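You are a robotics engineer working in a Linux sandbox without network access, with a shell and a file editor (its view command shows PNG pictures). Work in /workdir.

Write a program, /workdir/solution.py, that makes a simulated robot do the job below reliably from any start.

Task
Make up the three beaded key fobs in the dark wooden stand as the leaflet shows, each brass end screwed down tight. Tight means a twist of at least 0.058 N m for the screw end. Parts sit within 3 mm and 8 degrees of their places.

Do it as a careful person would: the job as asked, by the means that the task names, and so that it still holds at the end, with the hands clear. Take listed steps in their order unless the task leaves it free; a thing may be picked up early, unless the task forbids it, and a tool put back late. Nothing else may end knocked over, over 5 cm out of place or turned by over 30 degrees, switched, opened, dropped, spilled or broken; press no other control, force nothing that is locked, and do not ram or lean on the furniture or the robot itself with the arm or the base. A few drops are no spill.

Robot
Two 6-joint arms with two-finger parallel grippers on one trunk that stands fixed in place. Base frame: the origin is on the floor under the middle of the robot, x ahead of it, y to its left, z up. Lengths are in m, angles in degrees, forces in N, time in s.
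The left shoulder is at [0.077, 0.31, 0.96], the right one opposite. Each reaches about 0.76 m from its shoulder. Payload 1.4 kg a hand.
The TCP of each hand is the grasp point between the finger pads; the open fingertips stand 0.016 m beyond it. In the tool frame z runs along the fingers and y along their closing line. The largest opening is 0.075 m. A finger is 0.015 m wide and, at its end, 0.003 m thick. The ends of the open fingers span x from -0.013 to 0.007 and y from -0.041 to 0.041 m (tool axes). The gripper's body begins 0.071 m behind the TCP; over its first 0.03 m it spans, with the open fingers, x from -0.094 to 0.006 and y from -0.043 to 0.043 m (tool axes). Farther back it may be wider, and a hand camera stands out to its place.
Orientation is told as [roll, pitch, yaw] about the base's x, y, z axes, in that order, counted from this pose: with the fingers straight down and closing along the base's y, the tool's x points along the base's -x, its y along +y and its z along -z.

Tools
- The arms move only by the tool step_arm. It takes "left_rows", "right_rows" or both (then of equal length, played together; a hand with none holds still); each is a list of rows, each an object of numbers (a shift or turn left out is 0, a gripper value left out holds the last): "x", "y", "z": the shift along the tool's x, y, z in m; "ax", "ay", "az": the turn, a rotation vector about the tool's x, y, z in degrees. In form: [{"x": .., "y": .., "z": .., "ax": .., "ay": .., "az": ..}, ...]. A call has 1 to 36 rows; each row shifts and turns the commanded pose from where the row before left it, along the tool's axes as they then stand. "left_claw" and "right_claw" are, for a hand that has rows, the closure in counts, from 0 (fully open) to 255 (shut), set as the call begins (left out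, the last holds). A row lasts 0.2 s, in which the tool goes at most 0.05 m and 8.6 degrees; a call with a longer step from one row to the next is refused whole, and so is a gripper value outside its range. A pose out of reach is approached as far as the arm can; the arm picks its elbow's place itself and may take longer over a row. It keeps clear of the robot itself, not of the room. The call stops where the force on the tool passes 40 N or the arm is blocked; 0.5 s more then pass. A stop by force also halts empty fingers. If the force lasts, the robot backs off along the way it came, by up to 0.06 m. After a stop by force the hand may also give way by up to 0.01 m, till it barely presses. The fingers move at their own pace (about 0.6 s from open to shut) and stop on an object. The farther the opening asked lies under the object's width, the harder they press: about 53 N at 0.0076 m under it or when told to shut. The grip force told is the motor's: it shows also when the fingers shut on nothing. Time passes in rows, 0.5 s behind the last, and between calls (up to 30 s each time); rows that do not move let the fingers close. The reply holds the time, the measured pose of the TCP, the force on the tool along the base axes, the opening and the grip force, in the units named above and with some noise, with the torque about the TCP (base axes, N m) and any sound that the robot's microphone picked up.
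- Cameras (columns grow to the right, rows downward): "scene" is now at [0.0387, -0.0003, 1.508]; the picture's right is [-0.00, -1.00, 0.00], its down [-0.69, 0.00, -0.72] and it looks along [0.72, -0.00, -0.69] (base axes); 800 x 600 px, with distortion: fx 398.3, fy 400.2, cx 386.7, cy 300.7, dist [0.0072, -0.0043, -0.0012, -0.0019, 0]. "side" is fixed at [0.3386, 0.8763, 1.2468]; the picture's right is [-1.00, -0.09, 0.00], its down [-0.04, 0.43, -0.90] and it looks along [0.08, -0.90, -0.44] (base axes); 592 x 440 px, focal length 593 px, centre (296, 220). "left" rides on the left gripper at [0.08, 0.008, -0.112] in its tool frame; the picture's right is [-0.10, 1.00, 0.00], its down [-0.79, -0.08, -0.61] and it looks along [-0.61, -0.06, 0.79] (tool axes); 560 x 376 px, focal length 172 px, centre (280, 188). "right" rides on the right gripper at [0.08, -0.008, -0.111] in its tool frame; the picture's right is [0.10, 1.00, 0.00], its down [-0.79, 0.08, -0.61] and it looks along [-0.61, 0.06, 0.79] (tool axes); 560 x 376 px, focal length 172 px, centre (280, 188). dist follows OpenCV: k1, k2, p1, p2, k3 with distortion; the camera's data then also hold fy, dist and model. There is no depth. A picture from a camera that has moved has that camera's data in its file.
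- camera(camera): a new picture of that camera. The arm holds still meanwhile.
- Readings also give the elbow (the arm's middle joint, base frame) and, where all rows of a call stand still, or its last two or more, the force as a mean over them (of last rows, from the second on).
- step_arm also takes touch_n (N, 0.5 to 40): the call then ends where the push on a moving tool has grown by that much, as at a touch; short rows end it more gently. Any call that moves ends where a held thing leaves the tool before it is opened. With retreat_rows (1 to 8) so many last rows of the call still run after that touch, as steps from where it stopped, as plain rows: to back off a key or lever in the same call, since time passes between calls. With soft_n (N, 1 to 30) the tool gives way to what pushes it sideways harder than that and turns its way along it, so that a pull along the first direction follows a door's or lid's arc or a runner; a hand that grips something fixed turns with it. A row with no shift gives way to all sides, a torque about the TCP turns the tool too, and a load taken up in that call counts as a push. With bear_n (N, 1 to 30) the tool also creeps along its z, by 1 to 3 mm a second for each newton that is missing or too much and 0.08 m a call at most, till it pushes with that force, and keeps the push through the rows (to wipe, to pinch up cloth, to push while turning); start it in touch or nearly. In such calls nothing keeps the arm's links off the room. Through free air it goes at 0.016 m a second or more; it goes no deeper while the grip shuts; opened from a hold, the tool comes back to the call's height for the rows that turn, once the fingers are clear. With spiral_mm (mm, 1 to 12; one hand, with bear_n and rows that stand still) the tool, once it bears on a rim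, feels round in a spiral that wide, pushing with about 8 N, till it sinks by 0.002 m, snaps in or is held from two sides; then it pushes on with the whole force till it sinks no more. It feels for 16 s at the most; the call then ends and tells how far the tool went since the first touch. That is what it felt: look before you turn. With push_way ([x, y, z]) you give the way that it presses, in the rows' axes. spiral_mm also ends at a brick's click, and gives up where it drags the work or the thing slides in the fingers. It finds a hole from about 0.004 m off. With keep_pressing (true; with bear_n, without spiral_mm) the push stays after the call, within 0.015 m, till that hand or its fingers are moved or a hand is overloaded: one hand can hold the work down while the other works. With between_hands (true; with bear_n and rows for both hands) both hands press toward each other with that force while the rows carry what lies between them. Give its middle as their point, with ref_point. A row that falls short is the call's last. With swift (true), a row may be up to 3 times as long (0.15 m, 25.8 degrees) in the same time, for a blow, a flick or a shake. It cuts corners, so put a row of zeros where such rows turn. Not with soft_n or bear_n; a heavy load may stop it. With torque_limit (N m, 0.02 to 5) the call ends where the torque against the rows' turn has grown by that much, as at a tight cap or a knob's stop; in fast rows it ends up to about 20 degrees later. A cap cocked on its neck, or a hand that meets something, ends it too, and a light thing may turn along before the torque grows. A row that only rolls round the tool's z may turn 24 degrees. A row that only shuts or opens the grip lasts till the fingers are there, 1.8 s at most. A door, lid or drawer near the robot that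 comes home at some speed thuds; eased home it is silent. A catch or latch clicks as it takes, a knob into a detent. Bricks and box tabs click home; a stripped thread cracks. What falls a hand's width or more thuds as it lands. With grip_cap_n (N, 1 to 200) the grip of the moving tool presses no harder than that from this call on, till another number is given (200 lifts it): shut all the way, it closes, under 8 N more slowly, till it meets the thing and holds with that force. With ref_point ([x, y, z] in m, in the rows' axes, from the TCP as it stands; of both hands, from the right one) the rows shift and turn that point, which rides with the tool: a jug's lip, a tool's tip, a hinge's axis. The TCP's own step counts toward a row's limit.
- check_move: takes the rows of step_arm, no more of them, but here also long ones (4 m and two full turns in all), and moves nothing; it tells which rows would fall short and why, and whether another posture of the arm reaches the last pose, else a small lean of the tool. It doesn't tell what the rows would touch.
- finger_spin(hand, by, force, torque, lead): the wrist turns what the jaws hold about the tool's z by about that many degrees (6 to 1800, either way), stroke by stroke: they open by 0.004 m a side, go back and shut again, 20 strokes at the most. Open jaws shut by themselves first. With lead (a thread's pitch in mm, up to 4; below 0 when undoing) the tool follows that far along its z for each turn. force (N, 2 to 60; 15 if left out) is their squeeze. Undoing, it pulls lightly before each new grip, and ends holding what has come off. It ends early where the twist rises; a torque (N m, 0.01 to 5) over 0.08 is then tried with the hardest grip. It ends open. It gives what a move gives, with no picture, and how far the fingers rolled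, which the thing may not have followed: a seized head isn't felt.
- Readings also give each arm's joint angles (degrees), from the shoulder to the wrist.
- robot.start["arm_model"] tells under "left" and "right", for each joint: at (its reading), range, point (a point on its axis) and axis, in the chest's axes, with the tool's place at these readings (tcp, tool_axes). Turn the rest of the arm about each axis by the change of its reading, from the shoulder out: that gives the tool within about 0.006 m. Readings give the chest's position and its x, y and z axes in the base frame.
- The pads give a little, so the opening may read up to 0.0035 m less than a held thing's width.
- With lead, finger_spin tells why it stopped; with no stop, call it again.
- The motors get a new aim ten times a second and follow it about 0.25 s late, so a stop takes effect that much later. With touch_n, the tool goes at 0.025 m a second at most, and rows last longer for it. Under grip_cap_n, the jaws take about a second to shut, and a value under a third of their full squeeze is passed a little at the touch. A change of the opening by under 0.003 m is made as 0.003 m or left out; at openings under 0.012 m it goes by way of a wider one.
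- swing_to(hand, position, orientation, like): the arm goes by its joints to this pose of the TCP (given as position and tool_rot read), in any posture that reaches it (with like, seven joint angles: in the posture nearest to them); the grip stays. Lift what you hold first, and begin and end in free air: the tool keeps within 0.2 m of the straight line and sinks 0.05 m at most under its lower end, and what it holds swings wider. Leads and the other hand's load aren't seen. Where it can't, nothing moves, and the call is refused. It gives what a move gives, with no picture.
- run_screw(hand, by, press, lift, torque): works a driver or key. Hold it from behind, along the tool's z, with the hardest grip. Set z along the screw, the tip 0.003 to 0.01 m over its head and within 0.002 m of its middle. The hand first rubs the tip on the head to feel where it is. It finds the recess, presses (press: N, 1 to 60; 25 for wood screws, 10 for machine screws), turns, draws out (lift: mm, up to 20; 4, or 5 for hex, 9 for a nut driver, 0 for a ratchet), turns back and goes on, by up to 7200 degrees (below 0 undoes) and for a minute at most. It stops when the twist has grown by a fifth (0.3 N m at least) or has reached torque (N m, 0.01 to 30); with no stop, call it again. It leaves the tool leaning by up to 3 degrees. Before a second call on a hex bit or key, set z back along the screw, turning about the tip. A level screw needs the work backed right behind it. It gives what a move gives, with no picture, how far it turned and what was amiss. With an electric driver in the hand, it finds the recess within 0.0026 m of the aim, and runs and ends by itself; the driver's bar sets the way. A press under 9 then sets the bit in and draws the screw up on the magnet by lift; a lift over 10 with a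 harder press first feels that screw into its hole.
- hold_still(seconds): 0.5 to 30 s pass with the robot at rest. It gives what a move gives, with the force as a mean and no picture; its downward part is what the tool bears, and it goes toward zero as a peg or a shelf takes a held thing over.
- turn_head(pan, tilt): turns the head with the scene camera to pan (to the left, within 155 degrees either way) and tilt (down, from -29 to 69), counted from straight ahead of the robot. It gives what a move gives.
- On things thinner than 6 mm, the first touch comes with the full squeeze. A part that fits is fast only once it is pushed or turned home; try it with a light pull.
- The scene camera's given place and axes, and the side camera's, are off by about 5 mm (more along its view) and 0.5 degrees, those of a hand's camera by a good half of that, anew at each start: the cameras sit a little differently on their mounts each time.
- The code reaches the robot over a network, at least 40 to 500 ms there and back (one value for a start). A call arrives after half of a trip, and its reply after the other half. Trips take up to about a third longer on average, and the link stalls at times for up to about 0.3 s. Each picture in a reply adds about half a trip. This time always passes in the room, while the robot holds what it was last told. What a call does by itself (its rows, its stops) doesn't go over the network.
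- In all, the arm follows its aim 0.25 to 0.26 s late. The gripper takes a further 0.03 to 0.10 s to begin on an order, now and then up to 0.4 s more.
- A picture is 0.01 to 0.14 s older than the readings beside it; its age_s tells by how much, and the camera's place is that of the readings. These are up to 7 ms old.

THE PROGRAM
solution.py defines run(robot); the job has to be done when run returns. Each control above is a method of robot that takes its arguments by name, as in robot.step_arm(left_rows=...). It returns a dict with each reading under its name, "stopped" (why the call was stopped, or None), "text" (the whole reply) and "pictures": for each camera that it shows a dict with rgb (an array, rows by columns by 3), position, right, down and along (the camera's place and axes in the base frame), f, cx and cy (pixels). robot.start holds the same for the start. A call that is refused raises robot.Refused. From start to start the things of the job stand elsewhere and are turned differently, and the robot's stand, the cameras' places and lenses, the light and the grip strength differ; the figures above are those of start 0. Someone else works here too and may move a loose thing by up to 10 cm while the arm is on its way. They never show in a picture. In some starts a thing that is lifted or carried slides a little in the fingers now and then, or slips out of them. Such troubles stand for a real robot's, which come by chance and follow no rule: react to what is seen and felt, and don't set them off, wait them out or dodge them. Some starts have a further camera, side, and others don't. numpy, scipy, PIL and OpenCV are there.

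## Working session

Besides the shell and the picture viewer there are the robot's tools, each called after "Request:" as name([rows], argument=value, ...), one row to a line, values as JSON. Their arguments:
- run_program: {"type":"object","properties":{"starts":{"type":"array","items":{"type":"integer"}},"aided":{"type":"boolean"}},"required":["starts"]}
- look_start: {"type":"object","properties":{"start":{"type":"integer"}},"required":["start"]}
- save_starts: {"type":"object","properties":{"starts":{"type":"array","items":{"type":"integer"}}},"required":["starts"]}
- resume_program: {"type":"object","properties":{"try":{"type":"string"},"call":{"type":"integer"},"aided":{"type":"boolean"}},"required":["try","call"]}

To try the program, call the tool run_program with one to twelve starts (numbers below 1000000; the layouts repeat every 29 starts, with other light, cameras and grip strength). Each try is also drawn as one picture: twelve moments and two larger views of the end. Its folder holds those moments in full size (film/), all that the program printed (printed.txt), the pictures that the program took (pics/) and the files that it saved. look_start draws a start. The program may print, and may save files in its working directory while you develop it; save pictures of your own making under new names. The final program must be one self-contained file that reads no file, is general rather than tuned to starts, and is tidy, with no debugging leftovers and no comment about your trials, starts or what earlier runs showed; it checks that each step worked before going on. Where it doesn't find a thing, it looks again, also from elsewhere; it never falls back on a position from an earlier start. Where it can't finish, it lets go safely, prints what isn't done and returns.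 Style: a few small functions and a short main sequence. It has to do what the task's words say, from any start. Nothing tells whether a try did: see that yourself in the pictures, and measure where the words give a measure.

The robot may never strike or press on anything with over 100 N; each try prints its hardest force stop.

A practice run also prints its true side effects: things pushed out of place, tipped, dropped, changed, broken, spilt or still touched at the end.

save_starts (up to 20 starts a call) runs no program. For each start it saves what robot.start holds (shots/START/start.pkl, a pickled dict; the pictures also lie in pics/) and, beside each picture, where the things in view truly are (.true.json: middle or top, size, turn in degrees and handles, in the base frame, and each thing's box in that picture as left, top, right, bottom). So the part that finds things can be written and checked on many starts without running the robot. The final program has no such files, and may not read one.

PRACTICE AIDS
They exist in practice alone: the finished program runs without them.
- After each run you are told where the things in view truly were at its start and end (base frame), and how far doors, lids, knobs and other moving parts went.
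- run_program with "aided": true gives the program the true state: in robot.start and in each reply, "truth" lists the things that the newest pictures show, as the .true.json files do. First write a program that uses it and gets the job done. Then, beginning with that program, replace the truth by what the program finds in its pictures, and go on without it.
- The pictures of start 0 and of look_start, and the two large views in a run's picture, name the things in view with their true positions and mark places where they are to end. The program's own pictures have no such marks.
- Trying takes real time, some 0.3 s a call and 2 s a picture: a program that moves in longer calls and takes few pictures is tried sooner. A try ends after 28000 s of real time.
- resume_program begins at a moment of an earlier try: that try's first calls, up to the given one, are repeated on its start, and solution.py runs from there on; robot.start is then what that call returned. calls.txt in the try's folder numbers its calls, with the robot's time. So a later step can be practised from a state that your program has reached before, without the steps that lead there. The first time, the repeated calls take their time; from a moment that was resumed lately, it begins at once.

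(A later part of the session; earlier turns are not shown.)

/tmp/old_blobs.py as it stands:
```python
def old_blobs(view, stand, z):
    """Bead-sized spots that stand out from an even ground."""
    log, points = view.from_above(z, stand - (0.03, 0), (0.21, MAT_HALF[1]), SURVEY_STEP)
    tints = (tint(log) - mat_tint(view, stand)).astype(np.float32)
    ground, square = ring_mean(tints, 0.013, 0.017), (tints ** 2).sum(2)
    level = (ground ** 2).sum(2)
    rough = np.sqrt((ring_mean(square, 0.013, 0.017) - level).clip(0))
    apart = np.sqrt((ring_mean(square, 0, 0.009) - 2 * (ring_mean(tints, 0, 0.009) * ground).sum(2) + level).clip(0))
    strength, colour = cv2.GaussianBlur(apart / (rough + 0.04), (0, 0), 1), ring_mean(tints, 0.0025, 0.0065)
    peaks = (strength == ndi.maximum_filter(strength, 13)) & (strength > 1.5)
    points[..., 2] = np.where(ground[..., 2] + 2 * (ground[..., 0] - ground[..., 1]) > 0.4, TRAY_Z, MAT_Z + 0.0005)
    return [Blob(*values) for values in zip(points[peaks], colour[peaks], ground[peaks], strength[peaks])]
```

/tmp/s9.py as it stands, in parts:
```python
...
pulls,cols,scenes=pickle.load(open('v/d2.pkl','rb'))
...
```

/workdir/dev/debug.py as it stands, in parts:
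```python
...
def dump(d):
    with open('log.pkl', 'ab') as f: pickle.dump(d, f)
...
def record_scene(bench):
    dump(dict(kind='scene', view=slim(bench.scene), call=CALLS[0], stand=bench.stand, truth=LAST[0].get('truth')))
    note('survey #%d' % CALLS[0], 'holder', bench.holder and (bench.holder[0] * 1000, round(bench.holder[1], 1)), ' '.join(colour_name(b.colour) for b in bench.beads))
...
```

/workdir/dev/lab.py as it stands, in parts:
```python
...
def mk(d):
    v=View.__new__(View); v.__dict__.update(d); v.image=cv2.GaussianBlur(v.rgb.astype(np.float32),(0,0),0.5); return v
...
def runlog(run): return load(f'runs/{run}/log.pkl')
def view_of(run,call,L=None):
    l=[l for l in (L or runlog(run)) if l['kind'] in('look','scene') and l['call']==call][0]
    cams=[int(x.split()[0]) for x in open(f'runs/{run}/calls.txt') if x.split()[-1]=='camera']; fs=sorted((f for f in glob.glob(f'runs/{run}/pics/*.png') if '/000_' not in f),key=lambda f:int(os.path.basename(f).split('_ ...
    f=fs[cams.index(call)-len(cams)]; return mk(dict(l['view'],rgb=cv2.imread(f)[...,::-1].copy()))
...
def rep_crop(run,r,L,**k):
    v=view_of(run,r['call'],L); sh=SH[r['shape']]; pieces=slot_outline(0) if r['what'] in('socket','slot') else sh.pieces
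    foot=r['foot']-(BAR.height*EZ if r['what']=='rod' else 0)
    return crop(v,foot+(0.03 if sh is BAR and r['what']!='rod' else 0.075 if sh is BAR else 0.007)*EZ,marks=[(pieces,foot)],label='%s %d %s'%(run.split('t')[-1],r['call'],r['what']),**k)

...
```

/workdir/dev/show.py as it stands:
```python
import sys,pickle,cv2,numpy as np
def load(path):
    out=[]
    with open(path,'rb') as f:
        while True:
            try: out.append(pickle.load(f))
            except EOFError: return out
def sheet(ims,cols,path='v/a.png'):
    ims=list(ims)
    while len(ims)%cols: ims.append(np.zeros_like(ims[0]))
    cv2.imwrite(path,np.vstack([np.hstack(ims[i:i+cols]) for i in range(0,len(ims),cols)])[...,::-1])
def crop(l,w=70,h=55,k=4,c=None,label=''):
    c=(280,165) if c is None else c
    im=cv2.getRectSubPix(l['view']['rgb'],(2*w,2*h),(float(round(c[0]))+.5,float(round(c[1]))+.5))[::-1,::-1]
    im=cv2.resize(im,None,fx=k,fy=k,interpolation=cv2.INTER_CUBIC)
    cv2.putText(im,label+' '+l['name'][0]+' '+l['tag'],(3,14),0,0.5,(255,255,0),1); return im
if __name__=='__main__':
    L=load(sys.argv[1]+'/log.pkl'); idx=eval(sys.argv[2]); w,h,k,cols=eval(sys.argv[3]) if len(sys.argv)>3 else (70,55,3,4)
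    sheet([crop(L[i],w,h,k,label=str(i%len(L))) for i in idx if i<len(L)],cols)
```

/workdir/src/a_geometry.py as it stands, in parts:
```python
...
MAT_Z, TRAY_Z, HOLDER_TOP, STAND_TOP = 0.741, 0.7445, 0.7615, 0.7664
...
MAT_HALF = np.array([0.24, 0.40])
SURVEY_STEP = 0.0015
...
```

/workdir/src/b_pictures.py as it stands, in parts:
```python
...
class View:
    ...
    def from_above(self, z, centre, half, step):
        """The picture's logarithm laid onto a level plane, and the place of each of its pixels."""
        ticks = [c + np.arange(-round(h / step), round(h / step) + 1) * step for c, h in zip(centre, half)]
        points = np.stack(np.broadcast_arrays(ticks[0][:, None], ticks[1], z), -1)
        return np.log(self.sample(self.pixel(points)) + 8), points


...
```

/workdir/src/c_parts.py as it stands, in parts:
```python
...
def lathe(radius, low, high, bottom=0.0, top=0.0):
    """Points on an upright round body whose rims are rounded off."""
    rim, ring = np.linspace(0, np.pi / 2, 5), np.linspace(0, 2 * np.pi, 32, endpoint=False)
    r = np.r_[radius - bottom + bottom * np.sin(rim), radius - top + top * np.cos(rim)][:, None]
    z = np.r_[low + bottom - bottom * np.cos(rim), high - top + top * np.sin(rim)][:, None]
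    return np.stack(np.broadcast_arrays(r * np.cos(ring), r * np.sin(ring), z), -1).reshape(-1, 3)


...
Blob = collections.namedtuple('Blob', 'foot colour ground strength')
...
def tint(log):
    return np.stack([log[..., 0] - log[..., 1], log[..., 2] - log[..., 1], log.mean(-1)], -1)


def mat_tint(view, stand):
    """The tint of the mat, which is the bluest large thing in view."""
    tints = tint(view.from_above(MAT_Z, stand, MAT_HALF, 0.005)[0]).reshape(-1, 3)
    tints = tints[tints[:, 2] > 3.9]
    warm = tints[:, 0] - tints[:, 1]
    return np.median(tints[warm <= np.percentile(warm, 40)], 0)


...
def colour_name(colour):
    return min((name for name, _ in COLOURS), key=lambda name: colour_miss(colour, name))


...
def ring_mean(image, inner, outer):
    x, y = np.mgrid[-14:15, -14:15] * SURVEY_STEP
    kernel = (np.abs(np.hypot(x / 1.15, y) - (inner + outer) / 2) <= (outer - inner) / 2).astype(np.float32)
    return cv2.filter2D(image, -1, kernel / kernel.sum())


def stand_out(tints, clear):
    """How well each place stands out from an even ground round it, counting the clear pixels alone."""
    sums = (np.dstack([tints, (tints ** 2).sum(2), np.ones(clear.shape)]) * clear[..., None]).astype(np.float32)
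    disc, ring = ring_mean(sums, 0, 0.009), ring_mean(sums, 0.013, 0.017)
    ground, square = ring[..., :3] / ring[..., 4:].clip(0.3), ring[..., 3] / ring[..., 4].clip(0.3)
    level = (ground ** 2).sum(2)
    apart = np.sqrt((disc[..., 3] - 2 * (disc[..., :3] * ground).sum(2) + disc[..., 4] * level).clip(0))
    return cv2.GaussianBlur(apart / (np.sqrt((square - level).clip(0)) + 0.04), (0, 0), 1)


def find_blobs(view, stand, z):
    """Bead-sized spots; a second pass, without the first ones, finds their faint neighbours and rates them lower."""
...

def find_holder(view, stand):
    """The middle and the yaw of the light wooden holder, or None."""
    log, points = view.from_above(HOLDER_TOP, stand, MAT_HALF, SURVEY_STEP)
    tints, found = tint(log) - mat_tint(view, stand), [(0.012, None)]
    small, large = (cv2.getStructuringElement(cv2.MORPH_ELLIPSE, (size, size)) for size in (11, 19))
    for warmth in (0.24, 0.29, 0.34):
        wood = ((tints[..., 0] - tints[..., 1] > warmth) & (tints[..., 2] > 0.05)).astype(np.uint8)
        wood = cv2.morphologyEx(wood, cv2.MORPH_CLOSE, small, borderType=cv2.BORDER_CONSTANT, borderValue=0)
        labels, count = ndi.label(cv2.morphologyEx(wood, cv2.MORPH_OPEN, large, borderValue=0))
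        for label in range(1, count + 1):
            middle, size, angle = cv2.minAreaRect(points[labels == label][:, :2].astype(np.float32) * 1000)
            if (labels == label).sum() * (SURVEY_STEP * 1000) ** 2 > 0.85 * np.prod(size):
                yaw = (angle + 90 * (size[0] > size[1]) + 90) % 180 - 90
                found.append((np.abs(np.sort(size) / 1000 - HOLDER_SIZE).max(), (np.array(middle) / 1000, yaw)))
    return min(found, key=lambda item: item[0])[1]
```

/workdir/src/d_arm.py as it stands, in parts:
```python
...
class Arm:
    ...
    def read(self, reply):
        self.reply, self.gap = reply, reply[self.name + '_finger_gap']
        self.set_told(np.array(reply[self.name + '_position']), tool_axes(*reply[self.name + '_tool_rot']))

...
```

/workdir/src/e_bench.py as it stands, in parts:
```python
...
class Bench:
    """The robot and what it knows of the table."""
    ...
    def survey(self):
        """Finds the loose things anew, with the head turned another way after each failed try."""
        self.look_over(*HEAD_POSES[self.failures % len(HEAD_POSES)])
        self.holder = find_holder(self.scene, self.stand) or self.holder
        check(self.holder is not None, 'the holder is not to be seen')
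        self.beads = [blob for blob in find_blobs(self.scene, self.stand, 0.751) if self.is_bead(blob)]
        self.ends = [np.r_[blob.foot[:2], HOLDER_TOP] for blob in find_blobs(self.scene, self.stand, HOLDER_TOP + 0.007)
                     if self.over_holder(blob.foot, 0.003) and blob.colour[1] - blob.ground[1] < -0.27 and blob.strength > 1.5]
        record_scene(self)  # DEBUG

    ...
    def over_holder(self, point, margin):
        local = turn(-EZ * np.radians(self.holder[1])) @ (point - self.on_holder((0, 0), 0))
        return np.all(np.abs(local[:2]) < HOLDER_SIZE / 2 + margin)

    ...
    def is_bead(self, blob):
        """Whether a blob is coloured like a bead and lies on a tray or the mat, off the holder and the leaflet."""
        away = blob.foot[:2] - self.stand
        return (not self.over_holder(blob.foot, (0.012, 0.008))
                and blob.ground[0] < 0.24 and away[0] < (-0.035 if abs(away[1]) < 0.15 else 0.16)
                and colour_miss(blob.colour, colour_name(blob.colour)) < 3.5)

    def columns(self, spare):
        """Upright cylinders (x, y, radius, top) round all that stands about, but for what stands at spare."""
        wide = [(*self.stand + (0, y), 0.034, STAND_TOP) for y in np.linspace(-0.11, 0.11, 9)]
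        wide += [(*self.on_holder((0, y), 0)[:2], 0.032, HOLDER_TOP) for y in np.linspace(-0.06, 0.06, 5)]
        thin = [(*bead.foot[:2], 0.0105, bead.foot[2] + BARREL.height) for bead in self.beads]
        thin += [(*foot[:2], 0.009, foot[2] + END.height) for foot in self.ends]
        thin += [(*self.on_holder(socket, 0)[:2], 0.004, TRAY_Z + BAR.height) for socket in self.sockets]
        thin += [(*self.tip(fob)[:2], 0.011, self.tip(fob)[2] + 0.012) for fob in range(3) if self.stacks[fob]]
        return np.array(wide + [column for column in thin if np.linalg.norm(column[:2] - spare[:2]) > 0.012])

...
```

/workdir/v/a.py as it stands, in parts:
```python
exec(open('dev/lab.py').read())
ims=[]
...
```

View /workdir/v/a.png

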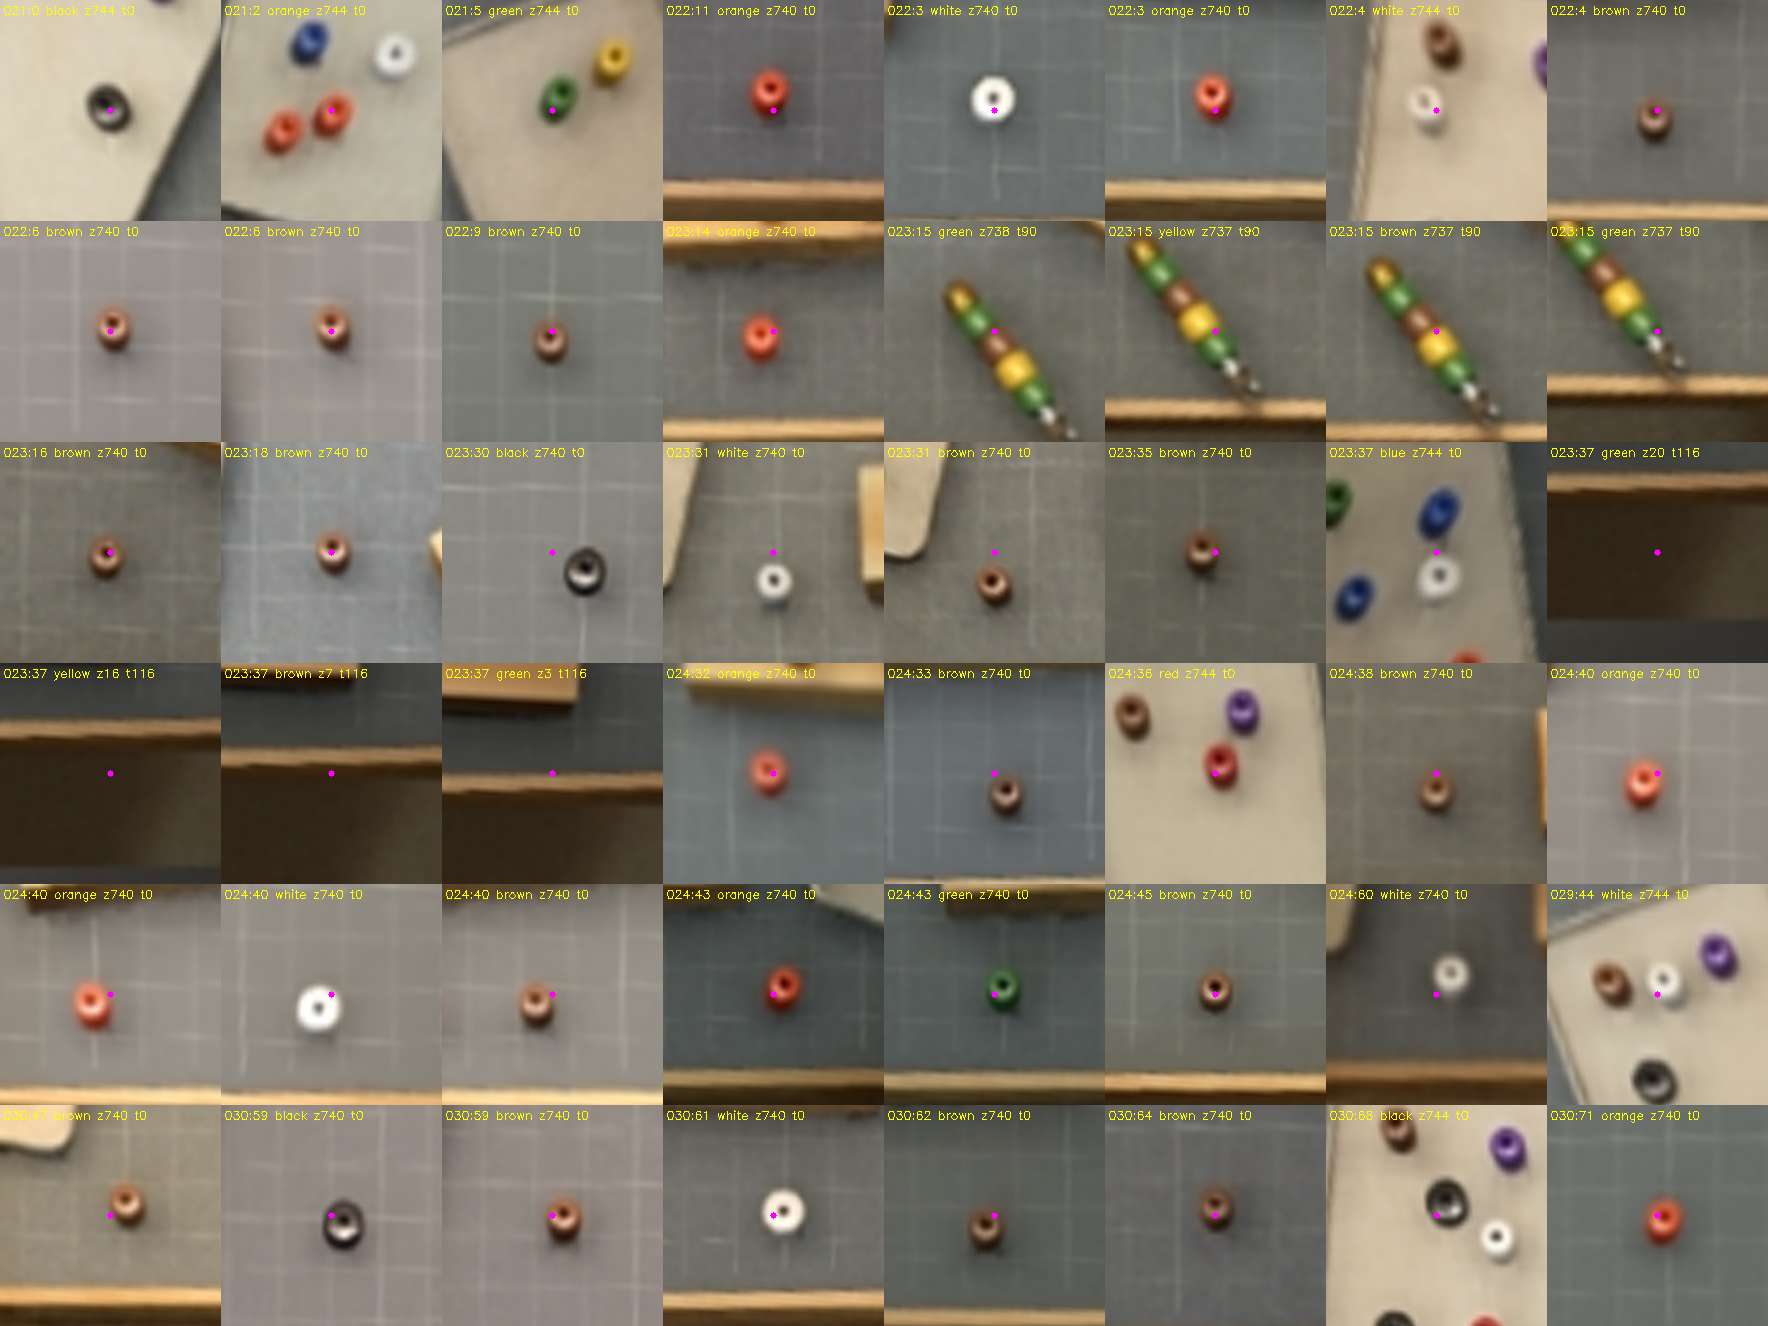

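```bash
cd /workdir && grep -B5 "TROUBLE.*that is no\|TROUBLE.*no barrel" runs/036_start5/notes.txt runs/036_start1/notes.txt runs/036_start4/notes.txt runs/036_start6/notes.txt -h | grep -v "^call\|^=====" | cut -c1-170; echo; awk '/===== bead 4 of fob 1/{n++} n==3' runs/036_start6/notes.txt | cut -c1-330
cat > /tmp/m3.py <<'E'
exec(open('dev/lab.py').read())
import re
ims=[]
for s in (5,1,3,6):
    run='036_start%d'%s; L=runlog(run); lines=open(f'runs/{run}/notes.txt').read().splitlines(); n=0
    for i,l in enumerate(lines):
        if l.startswith('TROUBLE') and ('no white' in l or 'no barrel' in l) and n<3:
            n+=1
            for c in [int(re.search(r'#(\d+)',x).group(1)) for x in lines[i-4:i] if 'sight #' in x]:
                r=[r for r in L if r['kind']=='report' and r['call']==c][0]; ims.append(rep_crop(run,r,L,w=32,h=32,k=5))
sheet(ims,4)
E
python3 /tmp/m3.py
```

```text
survey #539 holder (array([421.75, -47.62]), -4.6) green orange white blue yellow yellow red black brown purple
plan left cost 2.8 [ 411.  -251.   744.5] headings -66 -30 tilt 46 hold 0.0035 
  sight #543 barrel score 0.47 [3.8 5.4 0. ] truth white [-2.   5.9  0.1] tilt 0
  sight #546 barrel score 0.42 [4.9 5.3 0. ] truth white [-0.9  5.8  0.1] tilt 0
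colour white barrel [ 0.1  -0.13  0.93] white 1.2500151
TROUBLE bead 2 of fob 2 that is no white barrel bead
--
survey #552 holder (array([421.8 , -47.59]), -4.5) green orange white blue yellow yellow red black brown purple
plan left cost 2.8 [ 411.  -251.   744.5] headings -66 -30 tilt 46 hold 0.0035 
  sight #556 barrel score 0.48 [3.1 5.3 0. ] truth white [-2.7  5.8  0.1] tilt 0
  sight #559 barrel score 0.42 [4.8 5.6 0. ] truth white [-1.   6.1  0.1] tilt 0
colour white barrel [ 0.11 -0.14  0.95] white 1.2358204
TROUBLE bead 2 of fob 2 that is no white barrel bead
--
survey #565 holder (array([421.6 , -47.61]), -4.6) green orange white blue yellow yellow red black brown purple black
plan left cost 0.0 [546.  328.  744.5] headings 6 -30 tilt 31 hold 0.0035 
  sight #569 barrel score 0.77 [-2.4 -2.3  0. ] truth black [-3.2 -0.8  0.1] tilt 0
  sight #572 barrel score 0.77 [-2.5 -2.4  0. ] truth black [-3.3 -0.9  0.1] tilt 0
colour white barrel [ 0.07 -0.06 -0.3 ] black 1.1432356
TROUBLE bead 2 of fob 2 that is no white barrel bead
--
survey #578 holder (array([420.05, -47.34]), -4.9) green orange white blue yellow yellow red black brown purple
plan left cost 0.0 [594.  350.5 744.5] headings 6 -30 tilt 31 hold 0.0035 
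  sight #582 barrel score 0.85 [-1.6 -2.4  0. ] truth brown [-0.4 -0.4  0.1] tilt 0
  sight #585 barrel score 0.86 [-1.6 -2.2  0. ] truth brown [-0.4 -0.2  0.1] tilt 0
colour white barrel [ 0.36 -0.34  0.19] brown 0.74959177
TROUBLE bead 2 of fob 2 that is no white barrel bead
--
survey #591 holder (array([421.68, -47.74]), -4.5) green orange white blue yellow yellow red black brown purple
plan right cost 0.4 [ 436.5 -267.5  744.5] headings -6 30 tilt 31 hold 0.0035 
  sight #595 barrel score 0.87 [2.4 2.6 0. ] truth blue [0.1 0.6 0.1] tilt 0
  sight #597 barrel score 0.85 [2.3 2.4 0. ] truth blue [-0.   0.4  0.1] tilt 0
colour white barrel [-0.14  0.45  0.2 ] blue 0.74134535
TROUBLE bead 2 of fob 2 that is no white barrel bead
--
survey #603 holder (array([421.57, -47.68]), -4.5) green orange white blue yellow yellow red black brown purple
plan right cost 0.1 [ 375.  -276.5  744.5] headings -0 30 tilt 34 hold 0.0035 
  sight #607 barrel score 0.87 [-1.7  1.7  0. ] truth green [ 1.5 -0.3  0.1] tilt 0
  sight #610 barrel score 0.86 [-1.7  1.8  0. ] truth green [ 1.5 -0.2  0.1] tilt 0
colour white barrel [-0.42 -0.62  0.13] green 0.7691939
TROUBLE bead 2 of fob 2 that is no white barrel bead
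--
survey #600 holder (array([ 515.35, -181.45]), 26.6) orange green yellow white red black brown yellow purple blue white
plan right cost 0.4 [ 550.  -461.5  744.5] headings -18 12 tilt 40 hold 0.0035 
  sight #603 barrel score 0.40 [-5.2 -4.7  0. ] truth white [-5.8  1.8  0.1] tilt 0
  sight #605 barrel score 0.40 [-5.1 -4.9  0. ] truth white [-5.7  1.6  0.1] tilt 0
colour white barrel [0.   0.04 1.  ] white 1.2194752
TROUBLE bead 2 of fob 2 that is no white barrel bead
--
survey #723 holder (array([493.59,  36.68]), 0.9) orange green yellow black blue red purple brown
plan right cost 0.2 [ 442.5 -363.   744.5] headings -12 24 tilt 37 hold 0.0035 
  sight #726 barrel score 0.87 [1.8 1.2 0. ] truth orange [ 0.5 -0.5  0.1] tilt 0
  sight #728 barrel score 0.87 [2.  1.3 0. ] truth orange [ 0.7 -0.4  0.1] tilt 0
colour red barrel [ 1.03 -0.5   0.29] orange 0.75024384
TROUBLE bead 3 of fob 2 that is no red barrel bead
--
survey #734 holder (array([491.19,  33.5 ]), 1.3) orange green yellow black blue red purple brown
plan left cost 1.4 [625.5 237.  744.5] headings -12 -30 tilt 43 hold 0.0035 
  sight #738 barrel score 0.89 [-0.7  0.8  0. ] truth brown [-1.   0.1  0.1] tilt 0
  sight #741 barrel score 0.89 [-0.8  0.9  0. ] truth brown [-1.1  0.2  0.1] tilt 0
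colour red barrel [ 0.35 -0.31  0.2 ] brown 0.73345876
TROUBLE bead 3 of fob 2 that is no red barrel bead
--
survey #769 holder (array([493.79,  35.02]), 1.2) orange green yellow black blue red purple brown
plan right cost 0.2 [ 442.5 -366.   744.5] headings -12 24 tilt 37 hold 0.0035 
  sight #775 barrel score 0.85 [2.1 4.4 0. ] truth orange [ 0.8 -0.3  0.1] tilt 0
  sight #778 barrel score 0.87 [1.9 4.3 0. ] truth orange [ 0.6 -0.4  0.1] tilt 0
colour red barrel [ 1.03 -0.48  0.26] orange 0.74385667
TROUBLE bead 3 of fob 2 that is no red barrel bead
--
survey #543 holder (array([ 529.66, -117.54]), 3.6) yellow black white red white orange green brown purple yellow blue
plan right cost 0.2 [ 513.5 -354.   744.5] headings -6 24 tilt 37 hold 0.0035 
  sight #546 barrel score 0.40 [1.7 6.8 0. ] truth white [-2.4  0.3  0.1] tilt 0
  sight #548 barrel score 0.37 [0.  6.4 0. ] truth white [-4.1 -0.1  0.1] tilt 0
TROUBLE bead 2 of fob 2 no barrel is where it was seen

===== bead 4 of fob 1 t 928.3 929.5
call 819 offset [ 4.6 -2.5  0. ] 40
survey #821 holder (array([ 527.59, -115.31]), 3.8) yellow black orange green purple blue
plan right cost 4.6 [ 566.  -301.5  744.5] headings -36 30 tilt 43 hold 0.0035 
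  sight #824 barrel score 0.77 [0.4 2.7 0. ] truth orange [-0.2 -0.3  0.1] tilt 0
  sight #827 barrel score 0.78 [0.5 2.7 0. ] truth orange [-0.1 -0.3  0.1] tilt 0
colour orange barrel [ 1.1  -0.53  0.18] orange 0.81018376
   trace (-1.7 0.2 9.2|1 -0 1) (0.1 0.6 6.7|0 -1 1) (-0.6 0.4 3.5|1 -1 1) (0.4 0.5 1.0|0 -1 1)
held [12.23 -0.   18.46] aside -3.1332 gap 0.0158
  in hand #839 barrel score 0.65 [ 0.  -2.3  5.2] truth orange [-8.3 -3.7  0.3] tilt 8
  in hand #843 barrel score 0.72 [ 0.  -1.9 -1.3] truth orange [-7.3 -4.5  4.8] tilt 8
   trace (1.6 1.4 12.9|-1 -2 -3) (-0.9 1.6 12.5|-0 -3 -5) (0.4 1.4 11.4|-1 -3 -6) (3.1 2.7 12.4|-3 -5 -10)
blocked at [2.46 2.33 4.43]
  in hand #853 barrel score 0.68 [ 0.   2.8 -0.6] truth orange [-7.6 -6.3  6.2] tilt 7
  in hand #855 barrel score 0.72 [ 0.  -2.4 -0.7] truth orange [-8.3 -4.6  5.7] tilt 7
   trace (-0.1 -0.7 13.1|0 0 -2) (0.1 -0.2 12.4|-0 0 -4) (1.5 0.9 11.9|-1 -1 -6) (1.7 0.8 12.4|-2 -1 -9) (2.1 3.0 11.7|-4 -4 -10)
blocked at [-0.21  1.67  3.75]
  in hand #866 barrel score 0.66 [ 0.  -0.9 -0.9] truth orange [-7.4 -5.2  5.9] tilt 7
  in hand #868 barrel score 0.71 [ 0.  -0.5 -0.6] truth orange [-7.2 -6.3  5.7] tilt 7
   trace (0.6 0.1 16.6|-0 -0 -1) (-0.5 0.9 13.1|0 -1 0) (-0.9 0.8 7.4|1 -1 3) (-1.5 0.0 1.0|2 -1 7)
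release [0.16 0.94 5.15] 0.0158
TROUBLE bead 4 of fob 1 the bead does not show on its bar
```

View /workdir/v/a.png

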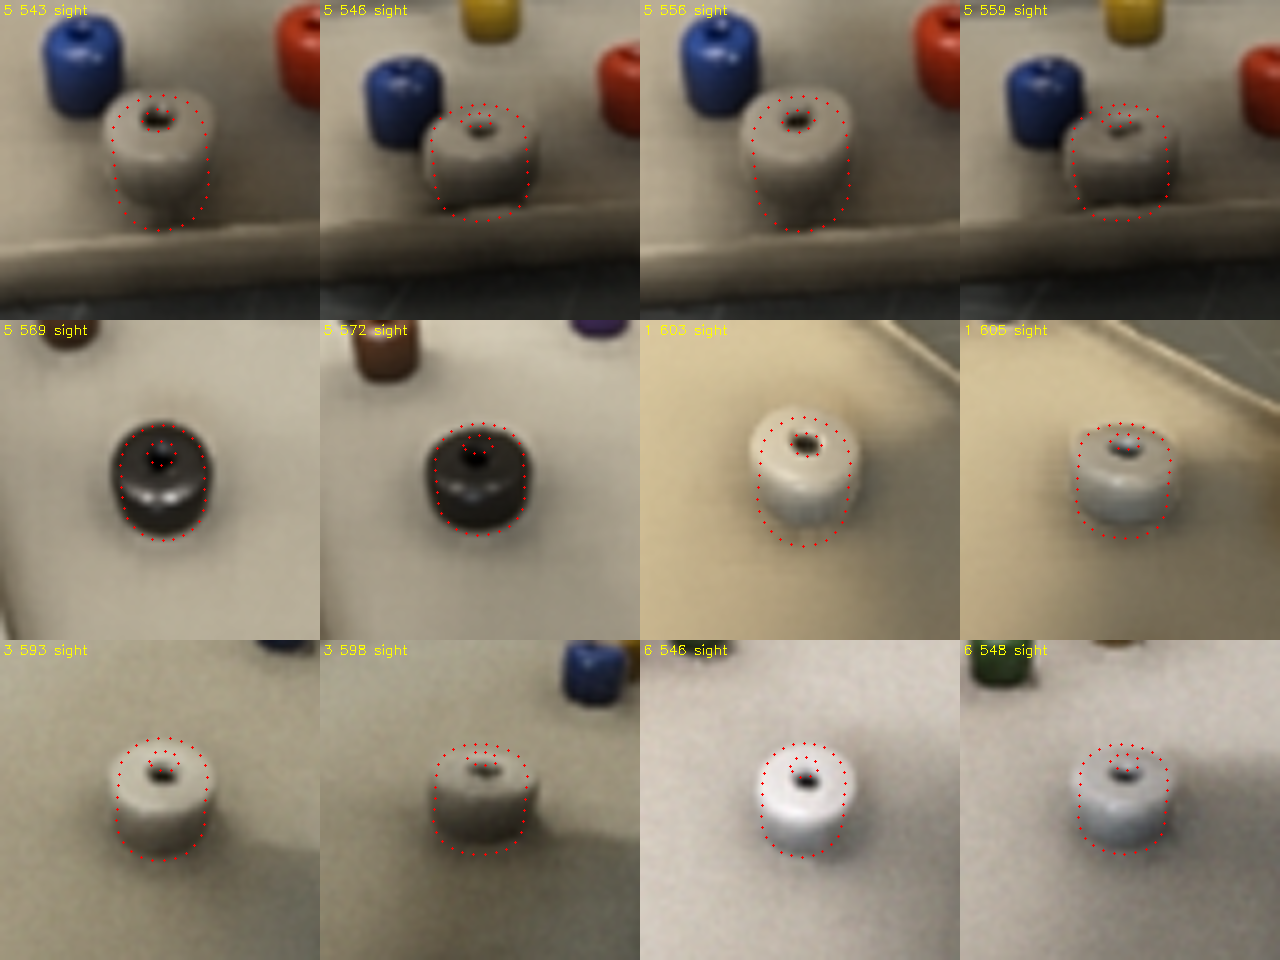

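```bash
cd /workdir && cat > /tmp/mk36.py <<'E'
exec(open('dev/lab.py').read())
S=[]
for d in sorted(glob.glob('runs/036_*')):
    run=d[5:]; L=runlog(run); sc=[l for l in L if l['kind']=='scene']
    for l in sc[1:14:2]+sc[14:20]:
        v=view_of(run,l['call'],L); S.append(dict(run=run,call=l['call'],stand=l['stand'],view=dict(l['view'],rgb=v.rgb),truth=l['truth']))
pickle.dump(S,open('v/scenes36.pkl','wb')); print(len(S))
S=pickle.load(open('v/scenes.pkl','rb')); cache={}
for s in S:
    if s['run'] not in cache: cache={s['run']:runlog(s['run'])}
    s['truth']=[l for l in cache[s['run']] if l['kind']=='scene' and l['call']==s['call']][0]['truth']
pickle.dump(S,open('v/scenes.pkl','wb'))
E
python3 /tmp/mk36.py
cat > /tmp/b7.py <<'E'
exec(open('dev/lab.py').read())
S=pickle.load(open('v/scenes36.pkl','rb'))[::2]+pickle.load(open('v/scenes.pkl','rb'))[::4]
def truths(s,N):
    T=[t for t in s['truth'] if ('barrel' in t['name'] or 'disc' in t['name']) and t['centre'][2]<0.756]
    P=np.array([t['centre'][:2] for t in T]); F=np.array([x.foot[:2] for x in N if x.strength>2.6])
    D=(F[:,None]-P).reshape(-1,2); D=D[np.linalg.norm(D,axis=1)<0.025]
    off=max(D,key=lambda d:(np.linalg.norm(D-d,axis=1)<0.004).sum()); off=np.median(D[np.linalg.norm(D-off,axis=1)<0.004],0)
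    return T,P+off
if __name__=='__main__':
  for rr in (0.0045,0.0055):
    sc=collections.defaultdict(list); false=[]
    for s in S:
        v=mk(s['view']); b=Bench.__new__(Bench); b.stand=stand=s['stand']; b.holder=find_holder(v,b.stand)
        N=[x for x in find_blobs(v,stand,0.751) if b.is_bead(x)]
        if len([x for x in N if x.strength>2.6])<2: continue
        T,P=truths(s,N)
        log,pts=v.from_above(0.757,stand-(0.03,0),(0.21,0.4),SURVEY_STEP); g=log.mean(2).astype(np.float32)
        ring=lathe(rr/SURVEY_STEP,0,0)[:32:4,:2]
        bore=np.min([ndi.shift(g,r,order=1,mode='nearest') for r in ring],0)-g
        pk=(bore==ndi.maximum_filter(bore,9))&(bore>0.02); Q=pts[pk][:,:2]; val=bore[pk]; tints=tint(log)-mat_tint(v,stand); col=ring_mean(tints.astype(np.float32),0.0025,0.0065)[pk]
        for t,p in zip(T,P):
            m=np.linalg.norm(Q-p,axis=1)<0.007; sc[' '.join(t['name'].split()[:2])].append(val[m].max() if m.any() else 0)
        for q,x,c in zip(Q,val,col):
            if min(np.linalg.norm(q-y.foot[:2]) for y in N)>0.012 and np.linalg.norm(P-q,axis=1).min()>0.012 and b.is_bead(Blob(np.r_[q,TRAY_Z],c,np.zeros(3),9)): false.append((x,colour_name(c)=='white'))
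    print(rr); false=np.array(false)
    for k in sc: print(' ',k,len(sc[k]),np.percentile(sc[k],[0,5,25,50]).round(2))
    print(' false per scene',[(t,round((false[:,0]>t).sum()/len(S),2),round(((false[:,0]>t)&(false[:,1]>0)).sum()/len(S),2)) for t in (0.04,0.06,0.08,0.1,0.15)])
E
export OMP_NUM_THREADS=1; time python3 /tmp/b7.py
```

```text
68
0.0045
  black disc 114 [0.   0.   0.26 0.39]
  orange barrel 119 [0.   0.   0.57 0.79]
  white disc 61 [0.   0.   0.27 0.38]
  blue barrel 114 [0.   0.   0.26 0.44]
  white barrel 54 [0.   0.   0.31 0.44]
  red barrel 65 [0.   0.   0.52 0.72]
  green barrel 118 [0.   0.   0.55 0.76]
  yellow barrel 59 [0.   0.   0.4  0.65]
  brown barrel 68 [0.   0.   0.24 0.5 ]
 false per scene [(0.04, np.float64(94.79), np.float64(23.86)), (0.06, np.float64(56.47), np.float64(12.19)), (0.08, np.float64(37.09), np.float64(6.77)), (0.1, np.float64(25.96), np.float64(3.84)), (0.15, np.float64(11.64), np.float64(0.79))]
0.0055
  black disc 114 [0.   0.   0.34 0.46]
  orange barrel 119 [0.   0.   0.66 0.86]
  white disc 61 [0.   0.   0.32 0.45]
  blue barrel 114 [0.   0.   0.31 0.54]
  white barrel 54 [0.   0.   0.33 0.45]
  red barrel 65 [0.   0.   0.59 0.8 ]
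  green barrel 118 [0.   0.   0.65 0.89]
  yellow barrel 59 [0.   0.   0.46 0.71]
  brown barrel 68 [0.   0.   0.41 0.61]
 false per scene [(0.04, np.float64(104.7), np.float64(24.09)), (0.06, np.float64(64.29), np.float64(12.54)), (0.08, np.float64(45.51), np.float64(7.91)), (0.1, np.float64(33.37), np.float64(5.14)), (0.15, np.float64(17.96), np.float64(1.89))]
real	0m50.220s
user	0m49.855s
sys	0m0.791s
```

```bash
cd /workdir && cat > /tmp/b8.py <<'E'
__name__='x'; exec(open('/tmp/b7.py').read())
sc=collections.defaultdict(list); false=[]; miss=[]
for s in S:
    v=mk(s['view']); b=Bench.__new__(Bench); b.stand=stand=s['stand']; b.holder=find_holder(v,b.stand)
    N=[x for x in find_blobs(v,stand,0.751) if b.is_bead(x)]
    if len([x for x in N if x.strength>2.6])<2: continue
    T,P=truths(s,N)
    log,pts=v.from_above(0.757,stand-(0.03,0),(0.21,0.4),SURVEY_STEP); g=log.mean(2).astype(np.float32)
    ring=lathe(0.005/SURVEY_STEP,0,0)[:32:4,:2]
    bore=np.min([ndi.shift(g,r,order=1,mode='nearest') for r in ring],0)-g
    pk=(bore==ndi.maximum_filter(bore,9))&(bore>0.02); Q=pts[pk][:,:2]; val=bore[pk]; tints=tint(log)-mat_tint(v,stand); col=ring_mean(tints.astype(np.float32),0.0025,0.0065)[pk]
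    def cut(p,lab):
        im=top(v,0.757,p,(0.03,0.03),0.0004); cv2.putText(im,lab,(3,14),0,0.4,(255,255,0),1); return im
    for t,p in zip(T,P):
        m=np.linalg.norm(Q-p,axis=1)<0.011; x=val[m].max() if m.any() else 0; sc[' '.join(t['name'].split()[:2])].append(x)
        if x<0.2 and 'white' in t['name']: miss.append(cut(p,'M %s %.2f'%(s['run'][-2:],x)))
    for q,x,c in zip(Q,val,col):
        if x>0.15 and min(np.linalg.norm(q-y.foot[:2]) for y in N)>0.012 and np.linalg.norm(P-q,axis=1).min()>0.012 and b.is_bead(Blob(np.r_[q,TRAY_Z],c,np.zeros(3),9)) and colour_name(c)=='white': false.append((x,cut(q,'F %.2f %.2f'%(x,c[2]))))
for k in sc: print(' ',k,len(sc[k]),np.percentile(sc[k],[0,5,25,50]).round(2))
false.sort(key=lambda f:-f[0]); print(len(miss),len(false),len(S))
sheet(miss[:16]+[f[1] for f in false[::max(1,len(false)//24)]][:24],8)
E
export OMP_NUM_THREADS=1; time python3 /tmp/b8.py
```

```text
  black disc 114 [0.   0.   0.37 0.46]
  orange barrel 119 [0.16 0.42 0.74 0.9 ]
  white disc 61 [0.   0.28 0.37 0.52]
  blue barrel 114 [0.14 0.26 0.42 0.54]
  white barrel 54 [0.   0.2  0.34 0.47]
  red barrel 65 [0.   0.37 0.62 0.77]
  green barrel 118 [0.   0.4  0.67 0.83]
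  yellow barrel 59 [0.09 0.28 0.58 0.72]
  brown barrel 68 [0.   0.3  0.51 0.62]
4 89 70
real	0m22.682s
user	0m22.549s
sys	0m0.417s
```

View /workdir/v/a.png

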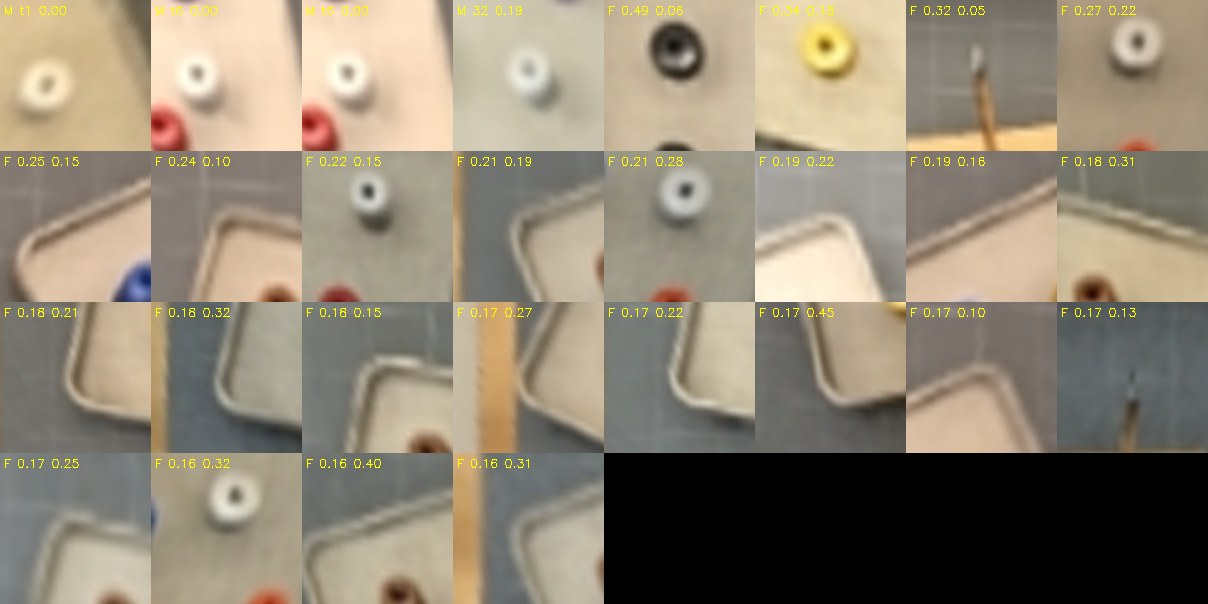

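```bash
cd /workdir && cp src/c_parts.py /tmp/c_twopass.py && python3 - <<'E'
p='src/c_parts.py'; s=open(p).read()
a=s.index('def stand_out'); b=s.index('def find_holder')
new='''def stand_out(tints):
    """How well a bead-sized spot stands out from an even ground round it, at each place; 0 where it hardly does."""
    ground, square = ring_mean(tints, 0.013, 0.017), (tints ** 2).sum(2)
    level = (ground ** 2).sum(2)
    rough = np.sqrt((ring_mean(square, 0.013, 0.017) - level).clip(0))
    apart = np.sqrt((ring_mean(square, 0, 0.009) - 2 * (ring_mean(tints, 0, 0.009) * ground).sum(2) + level).clip(0))
    strength = cv2.GaussianBlur(apart / (rough + 0.04), (0, 0), 1)
    return strength * (strength > 1.5)


def bore_depth(tints):
    """How much darker each place is than all of a small ring round it; 0 where that is too little for a bore."""
    ring = np.abs(np.hypot(*np.mgrid[-4:5, -4:5]) * SURVEY_STEP - 0.005) < 0.0006
    depth = ndi.minimum_filter(tints[..., 2], footprint=ring) - tints[..., 2]
    return depth * (depth > 0.2)


def find_blobs(view, stand, z, rating):
    """The spots on a level plane at which a rating of its tints peaks."""
    log, points = view.from_above(z, stand - (0.03, 0), (0.21, MAT_HALF[1]), SURVEY_STEP)
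    tints, blobs = (tint(log) - mat_tint(view, stand)).astype(np.float32), []
    strength, colours = rating(tints), ring_mean(tints, 0.0025, 0.0065)
    ring = (lathe(0.015 / SURVEY_STEP, 0, 0)[:32, :2] * (1.15, 1)).round().astype(int)
    peaks = (strength == ndi.maximum_filter(strength, 13)) & (strength > 0)
    for place in map(tuple, np.argwhere(peaks[3:-3, 3:-3]) + 3):
        ground = np.median(tints[tuple((ring + place).clip(0, np.subtract(peaks.shape, 1)).T)], 0)
        level = TRAY_Z if ground[2] + 2 * (ground[0] - ground[1]) > 0.4 else MAT_Z + 0.0005
        blobs.append(Blob(np.r_[points[place][:2], level], colours[place], ground, strength[place]))
    return blobs


'''
open(p,'w').write(s[:a]+new+s[b:])
p='src/e_bench.py'; s=open(p).read()
a=s.index('        self.beads = [blob for blob in find_blobs'); b=s.index('        record_scene(self)')
new='''        self.beads = self.find_beads()
        self.ends = [np.r_[blob.foot[:2], HOLDER_TOP]
                     for blob in find_blobs(self.scene, self.stand, HOLDER_TOP + 0.007, stand_out)
                     if self.over_holder(blob.foot, 0.003) and blob.colour[1] - blob.ground[1] < -0.27]
'''
s=s[:a]+new+s[b:]
old='    def columns(self, spare):'
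new='''    def find_beads(self):
        """The beads that stand out from their ground, and those that, beside a bolder one, show only by their bore."""
        bold = list(filter(self.is_bead, find_blobs(self.scene, self.stand, 0.751, stand_out)))
        return bold + [blob for blob in filter(self.is_bead, find_blobs(self.scene, self.stand, 0.757, bore_depth))
                       if all(np.linalg.norm(blob.foot - other.foot) > 0.016 for other in bold)]

'''
s=s.replace(old,new+old)
open(p,'w').write(s)
E
cat > /tmp/b9.py <<'E'
__name__='x'; exec(open('/tmp/b7.py').read()); exec(open('/tmp/old_blobs.py').read())
S=pickle.load(open('v/scenes36.pkl','rb'))+pickle.load(open('v/scenes.pkl','rb'))
res=collections.defaultdict(list); ims=[]; F=[]
for s in S:
    v=mk(s['view']); b=Bench.__new__(Bench); b.scene=v; b.stand=stand=s['stand']; b.holder=find_holder(v,b.stand)
    N=b.find_beads()
    if len([x for x in N if x.strength>2.6])<2: continue
    T,P=truths(s,N); kind=s['run'][:3]=='036'
    def cut(p,lab):
        im=top(v,0.751,p,(0.036,0.036),0.00045); cv2.putText(im,lab,(3,14),0,0.4,(255,255,0),1)
        for x in N: u=80-(x.foot[:2]-p)/0.00045; cv2.circle(im,(int(u[1]),int(u[0])),2,(255,0,255),-1)
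        return im
    for t,p in zip(T,P):
        c=t['name'].split()[0]; m=[x for x in N if np.linalg.norm(x.foot[:2]-p)<0.016 and colour_name(x.colour)==c]
        res[kind,c=='white'].append((bool(m),bool(m) and m[0].strength<1.5))
        if not m: ims.append(cut(p,'M %s %s'%(s['run'][-2:],c)))
    for x in N:
        if x.strength<1.5 and np.linalg.norm(P-x.foot[:2],axis=1).min()>0.012: F.append((x.strength,colour_name(x.colour),cut(x.foot[:2],'F %.2f %s'%(x.strength,colour_name(x.colour)))))
    isend=lambda x: b.over_holder(x.foot,0.003) and x.colour[1]-x.ground[1]<-0.27
    e=[sum(map(isend,L)) for L in (old_blobs(v,stand,HOLDER_TOP+0.007),find_blobs(v,stand,HOLDER_TOP+0.007,stand_out))]
    if e[0]!=e[1]: print('ends',s['run'],s['call'],e)
for k in res: print(k,len(res[k]),np.mean(res[k],0))
print(len(ims),'false',len(F),'in',len(S),collections.Counter(f[1] for f in F)); F.sort(key=lambda f:-f[0])
sheet(ims[:16]+[f[2] for f in F[::max(1,len(F)//24)]][:24],8)
E
export OMP_NUM_THREADS=1; time python3 /tmp/b9.py
```

```text
ends 036_start6 821 [np.int64(4), np.int64(3)]Traceback (most recent call last):
  File "/tmp/b9.py", line 8, in <module>
    T,P=truths(s,N); kind=s['run'][:3]=='036'
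        ~~~~~~^^^^^
  File "<string>", line 6, in truths
ValueError: operands could not be broadcast together with shapes (2,1,2) (0,) 

real	0m30.339s
user	0m30.406s
sys	0m0.501s
```

View /workdir/v/a.png

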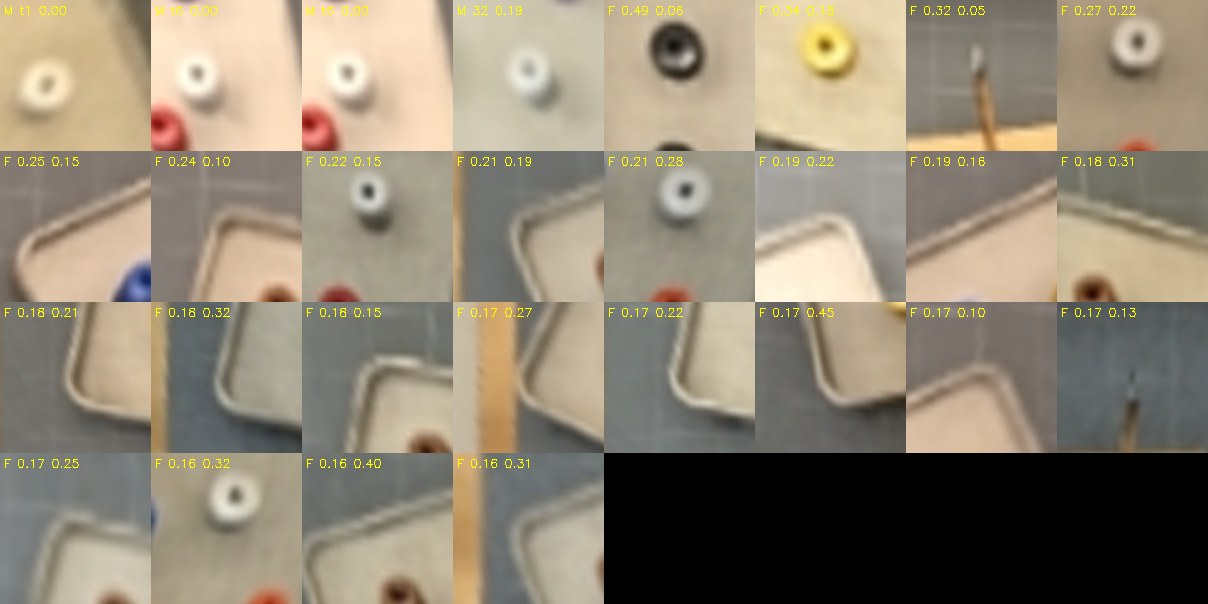

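```bash
cd /workdir && sed -i "s/if len(\[x for x in N if x.strength>2.6\])<2: continue/if len([x for x in N if x.strength>2.6])<4: continue/" /tmp/b9.py && export OMP_NUM_THREADS=1 && time python3 /tmp/b9.py
```

```text
ends 036_start6 821 [np.int64(4), np.int64(3)]
(True, False) 525 [0.9752 0.0057]
(True, True) 85 [1.     0.3529]
(False, False) 825 [0.9952 0.    ]
(False, True) 144 [0.9861 0.    ]
19 false 215 in 212 Counter({'black': 186, 'brown': 25, 'white': 4})
real	1m23.234s
user	1m23.441s
sys	0m0.916s
```

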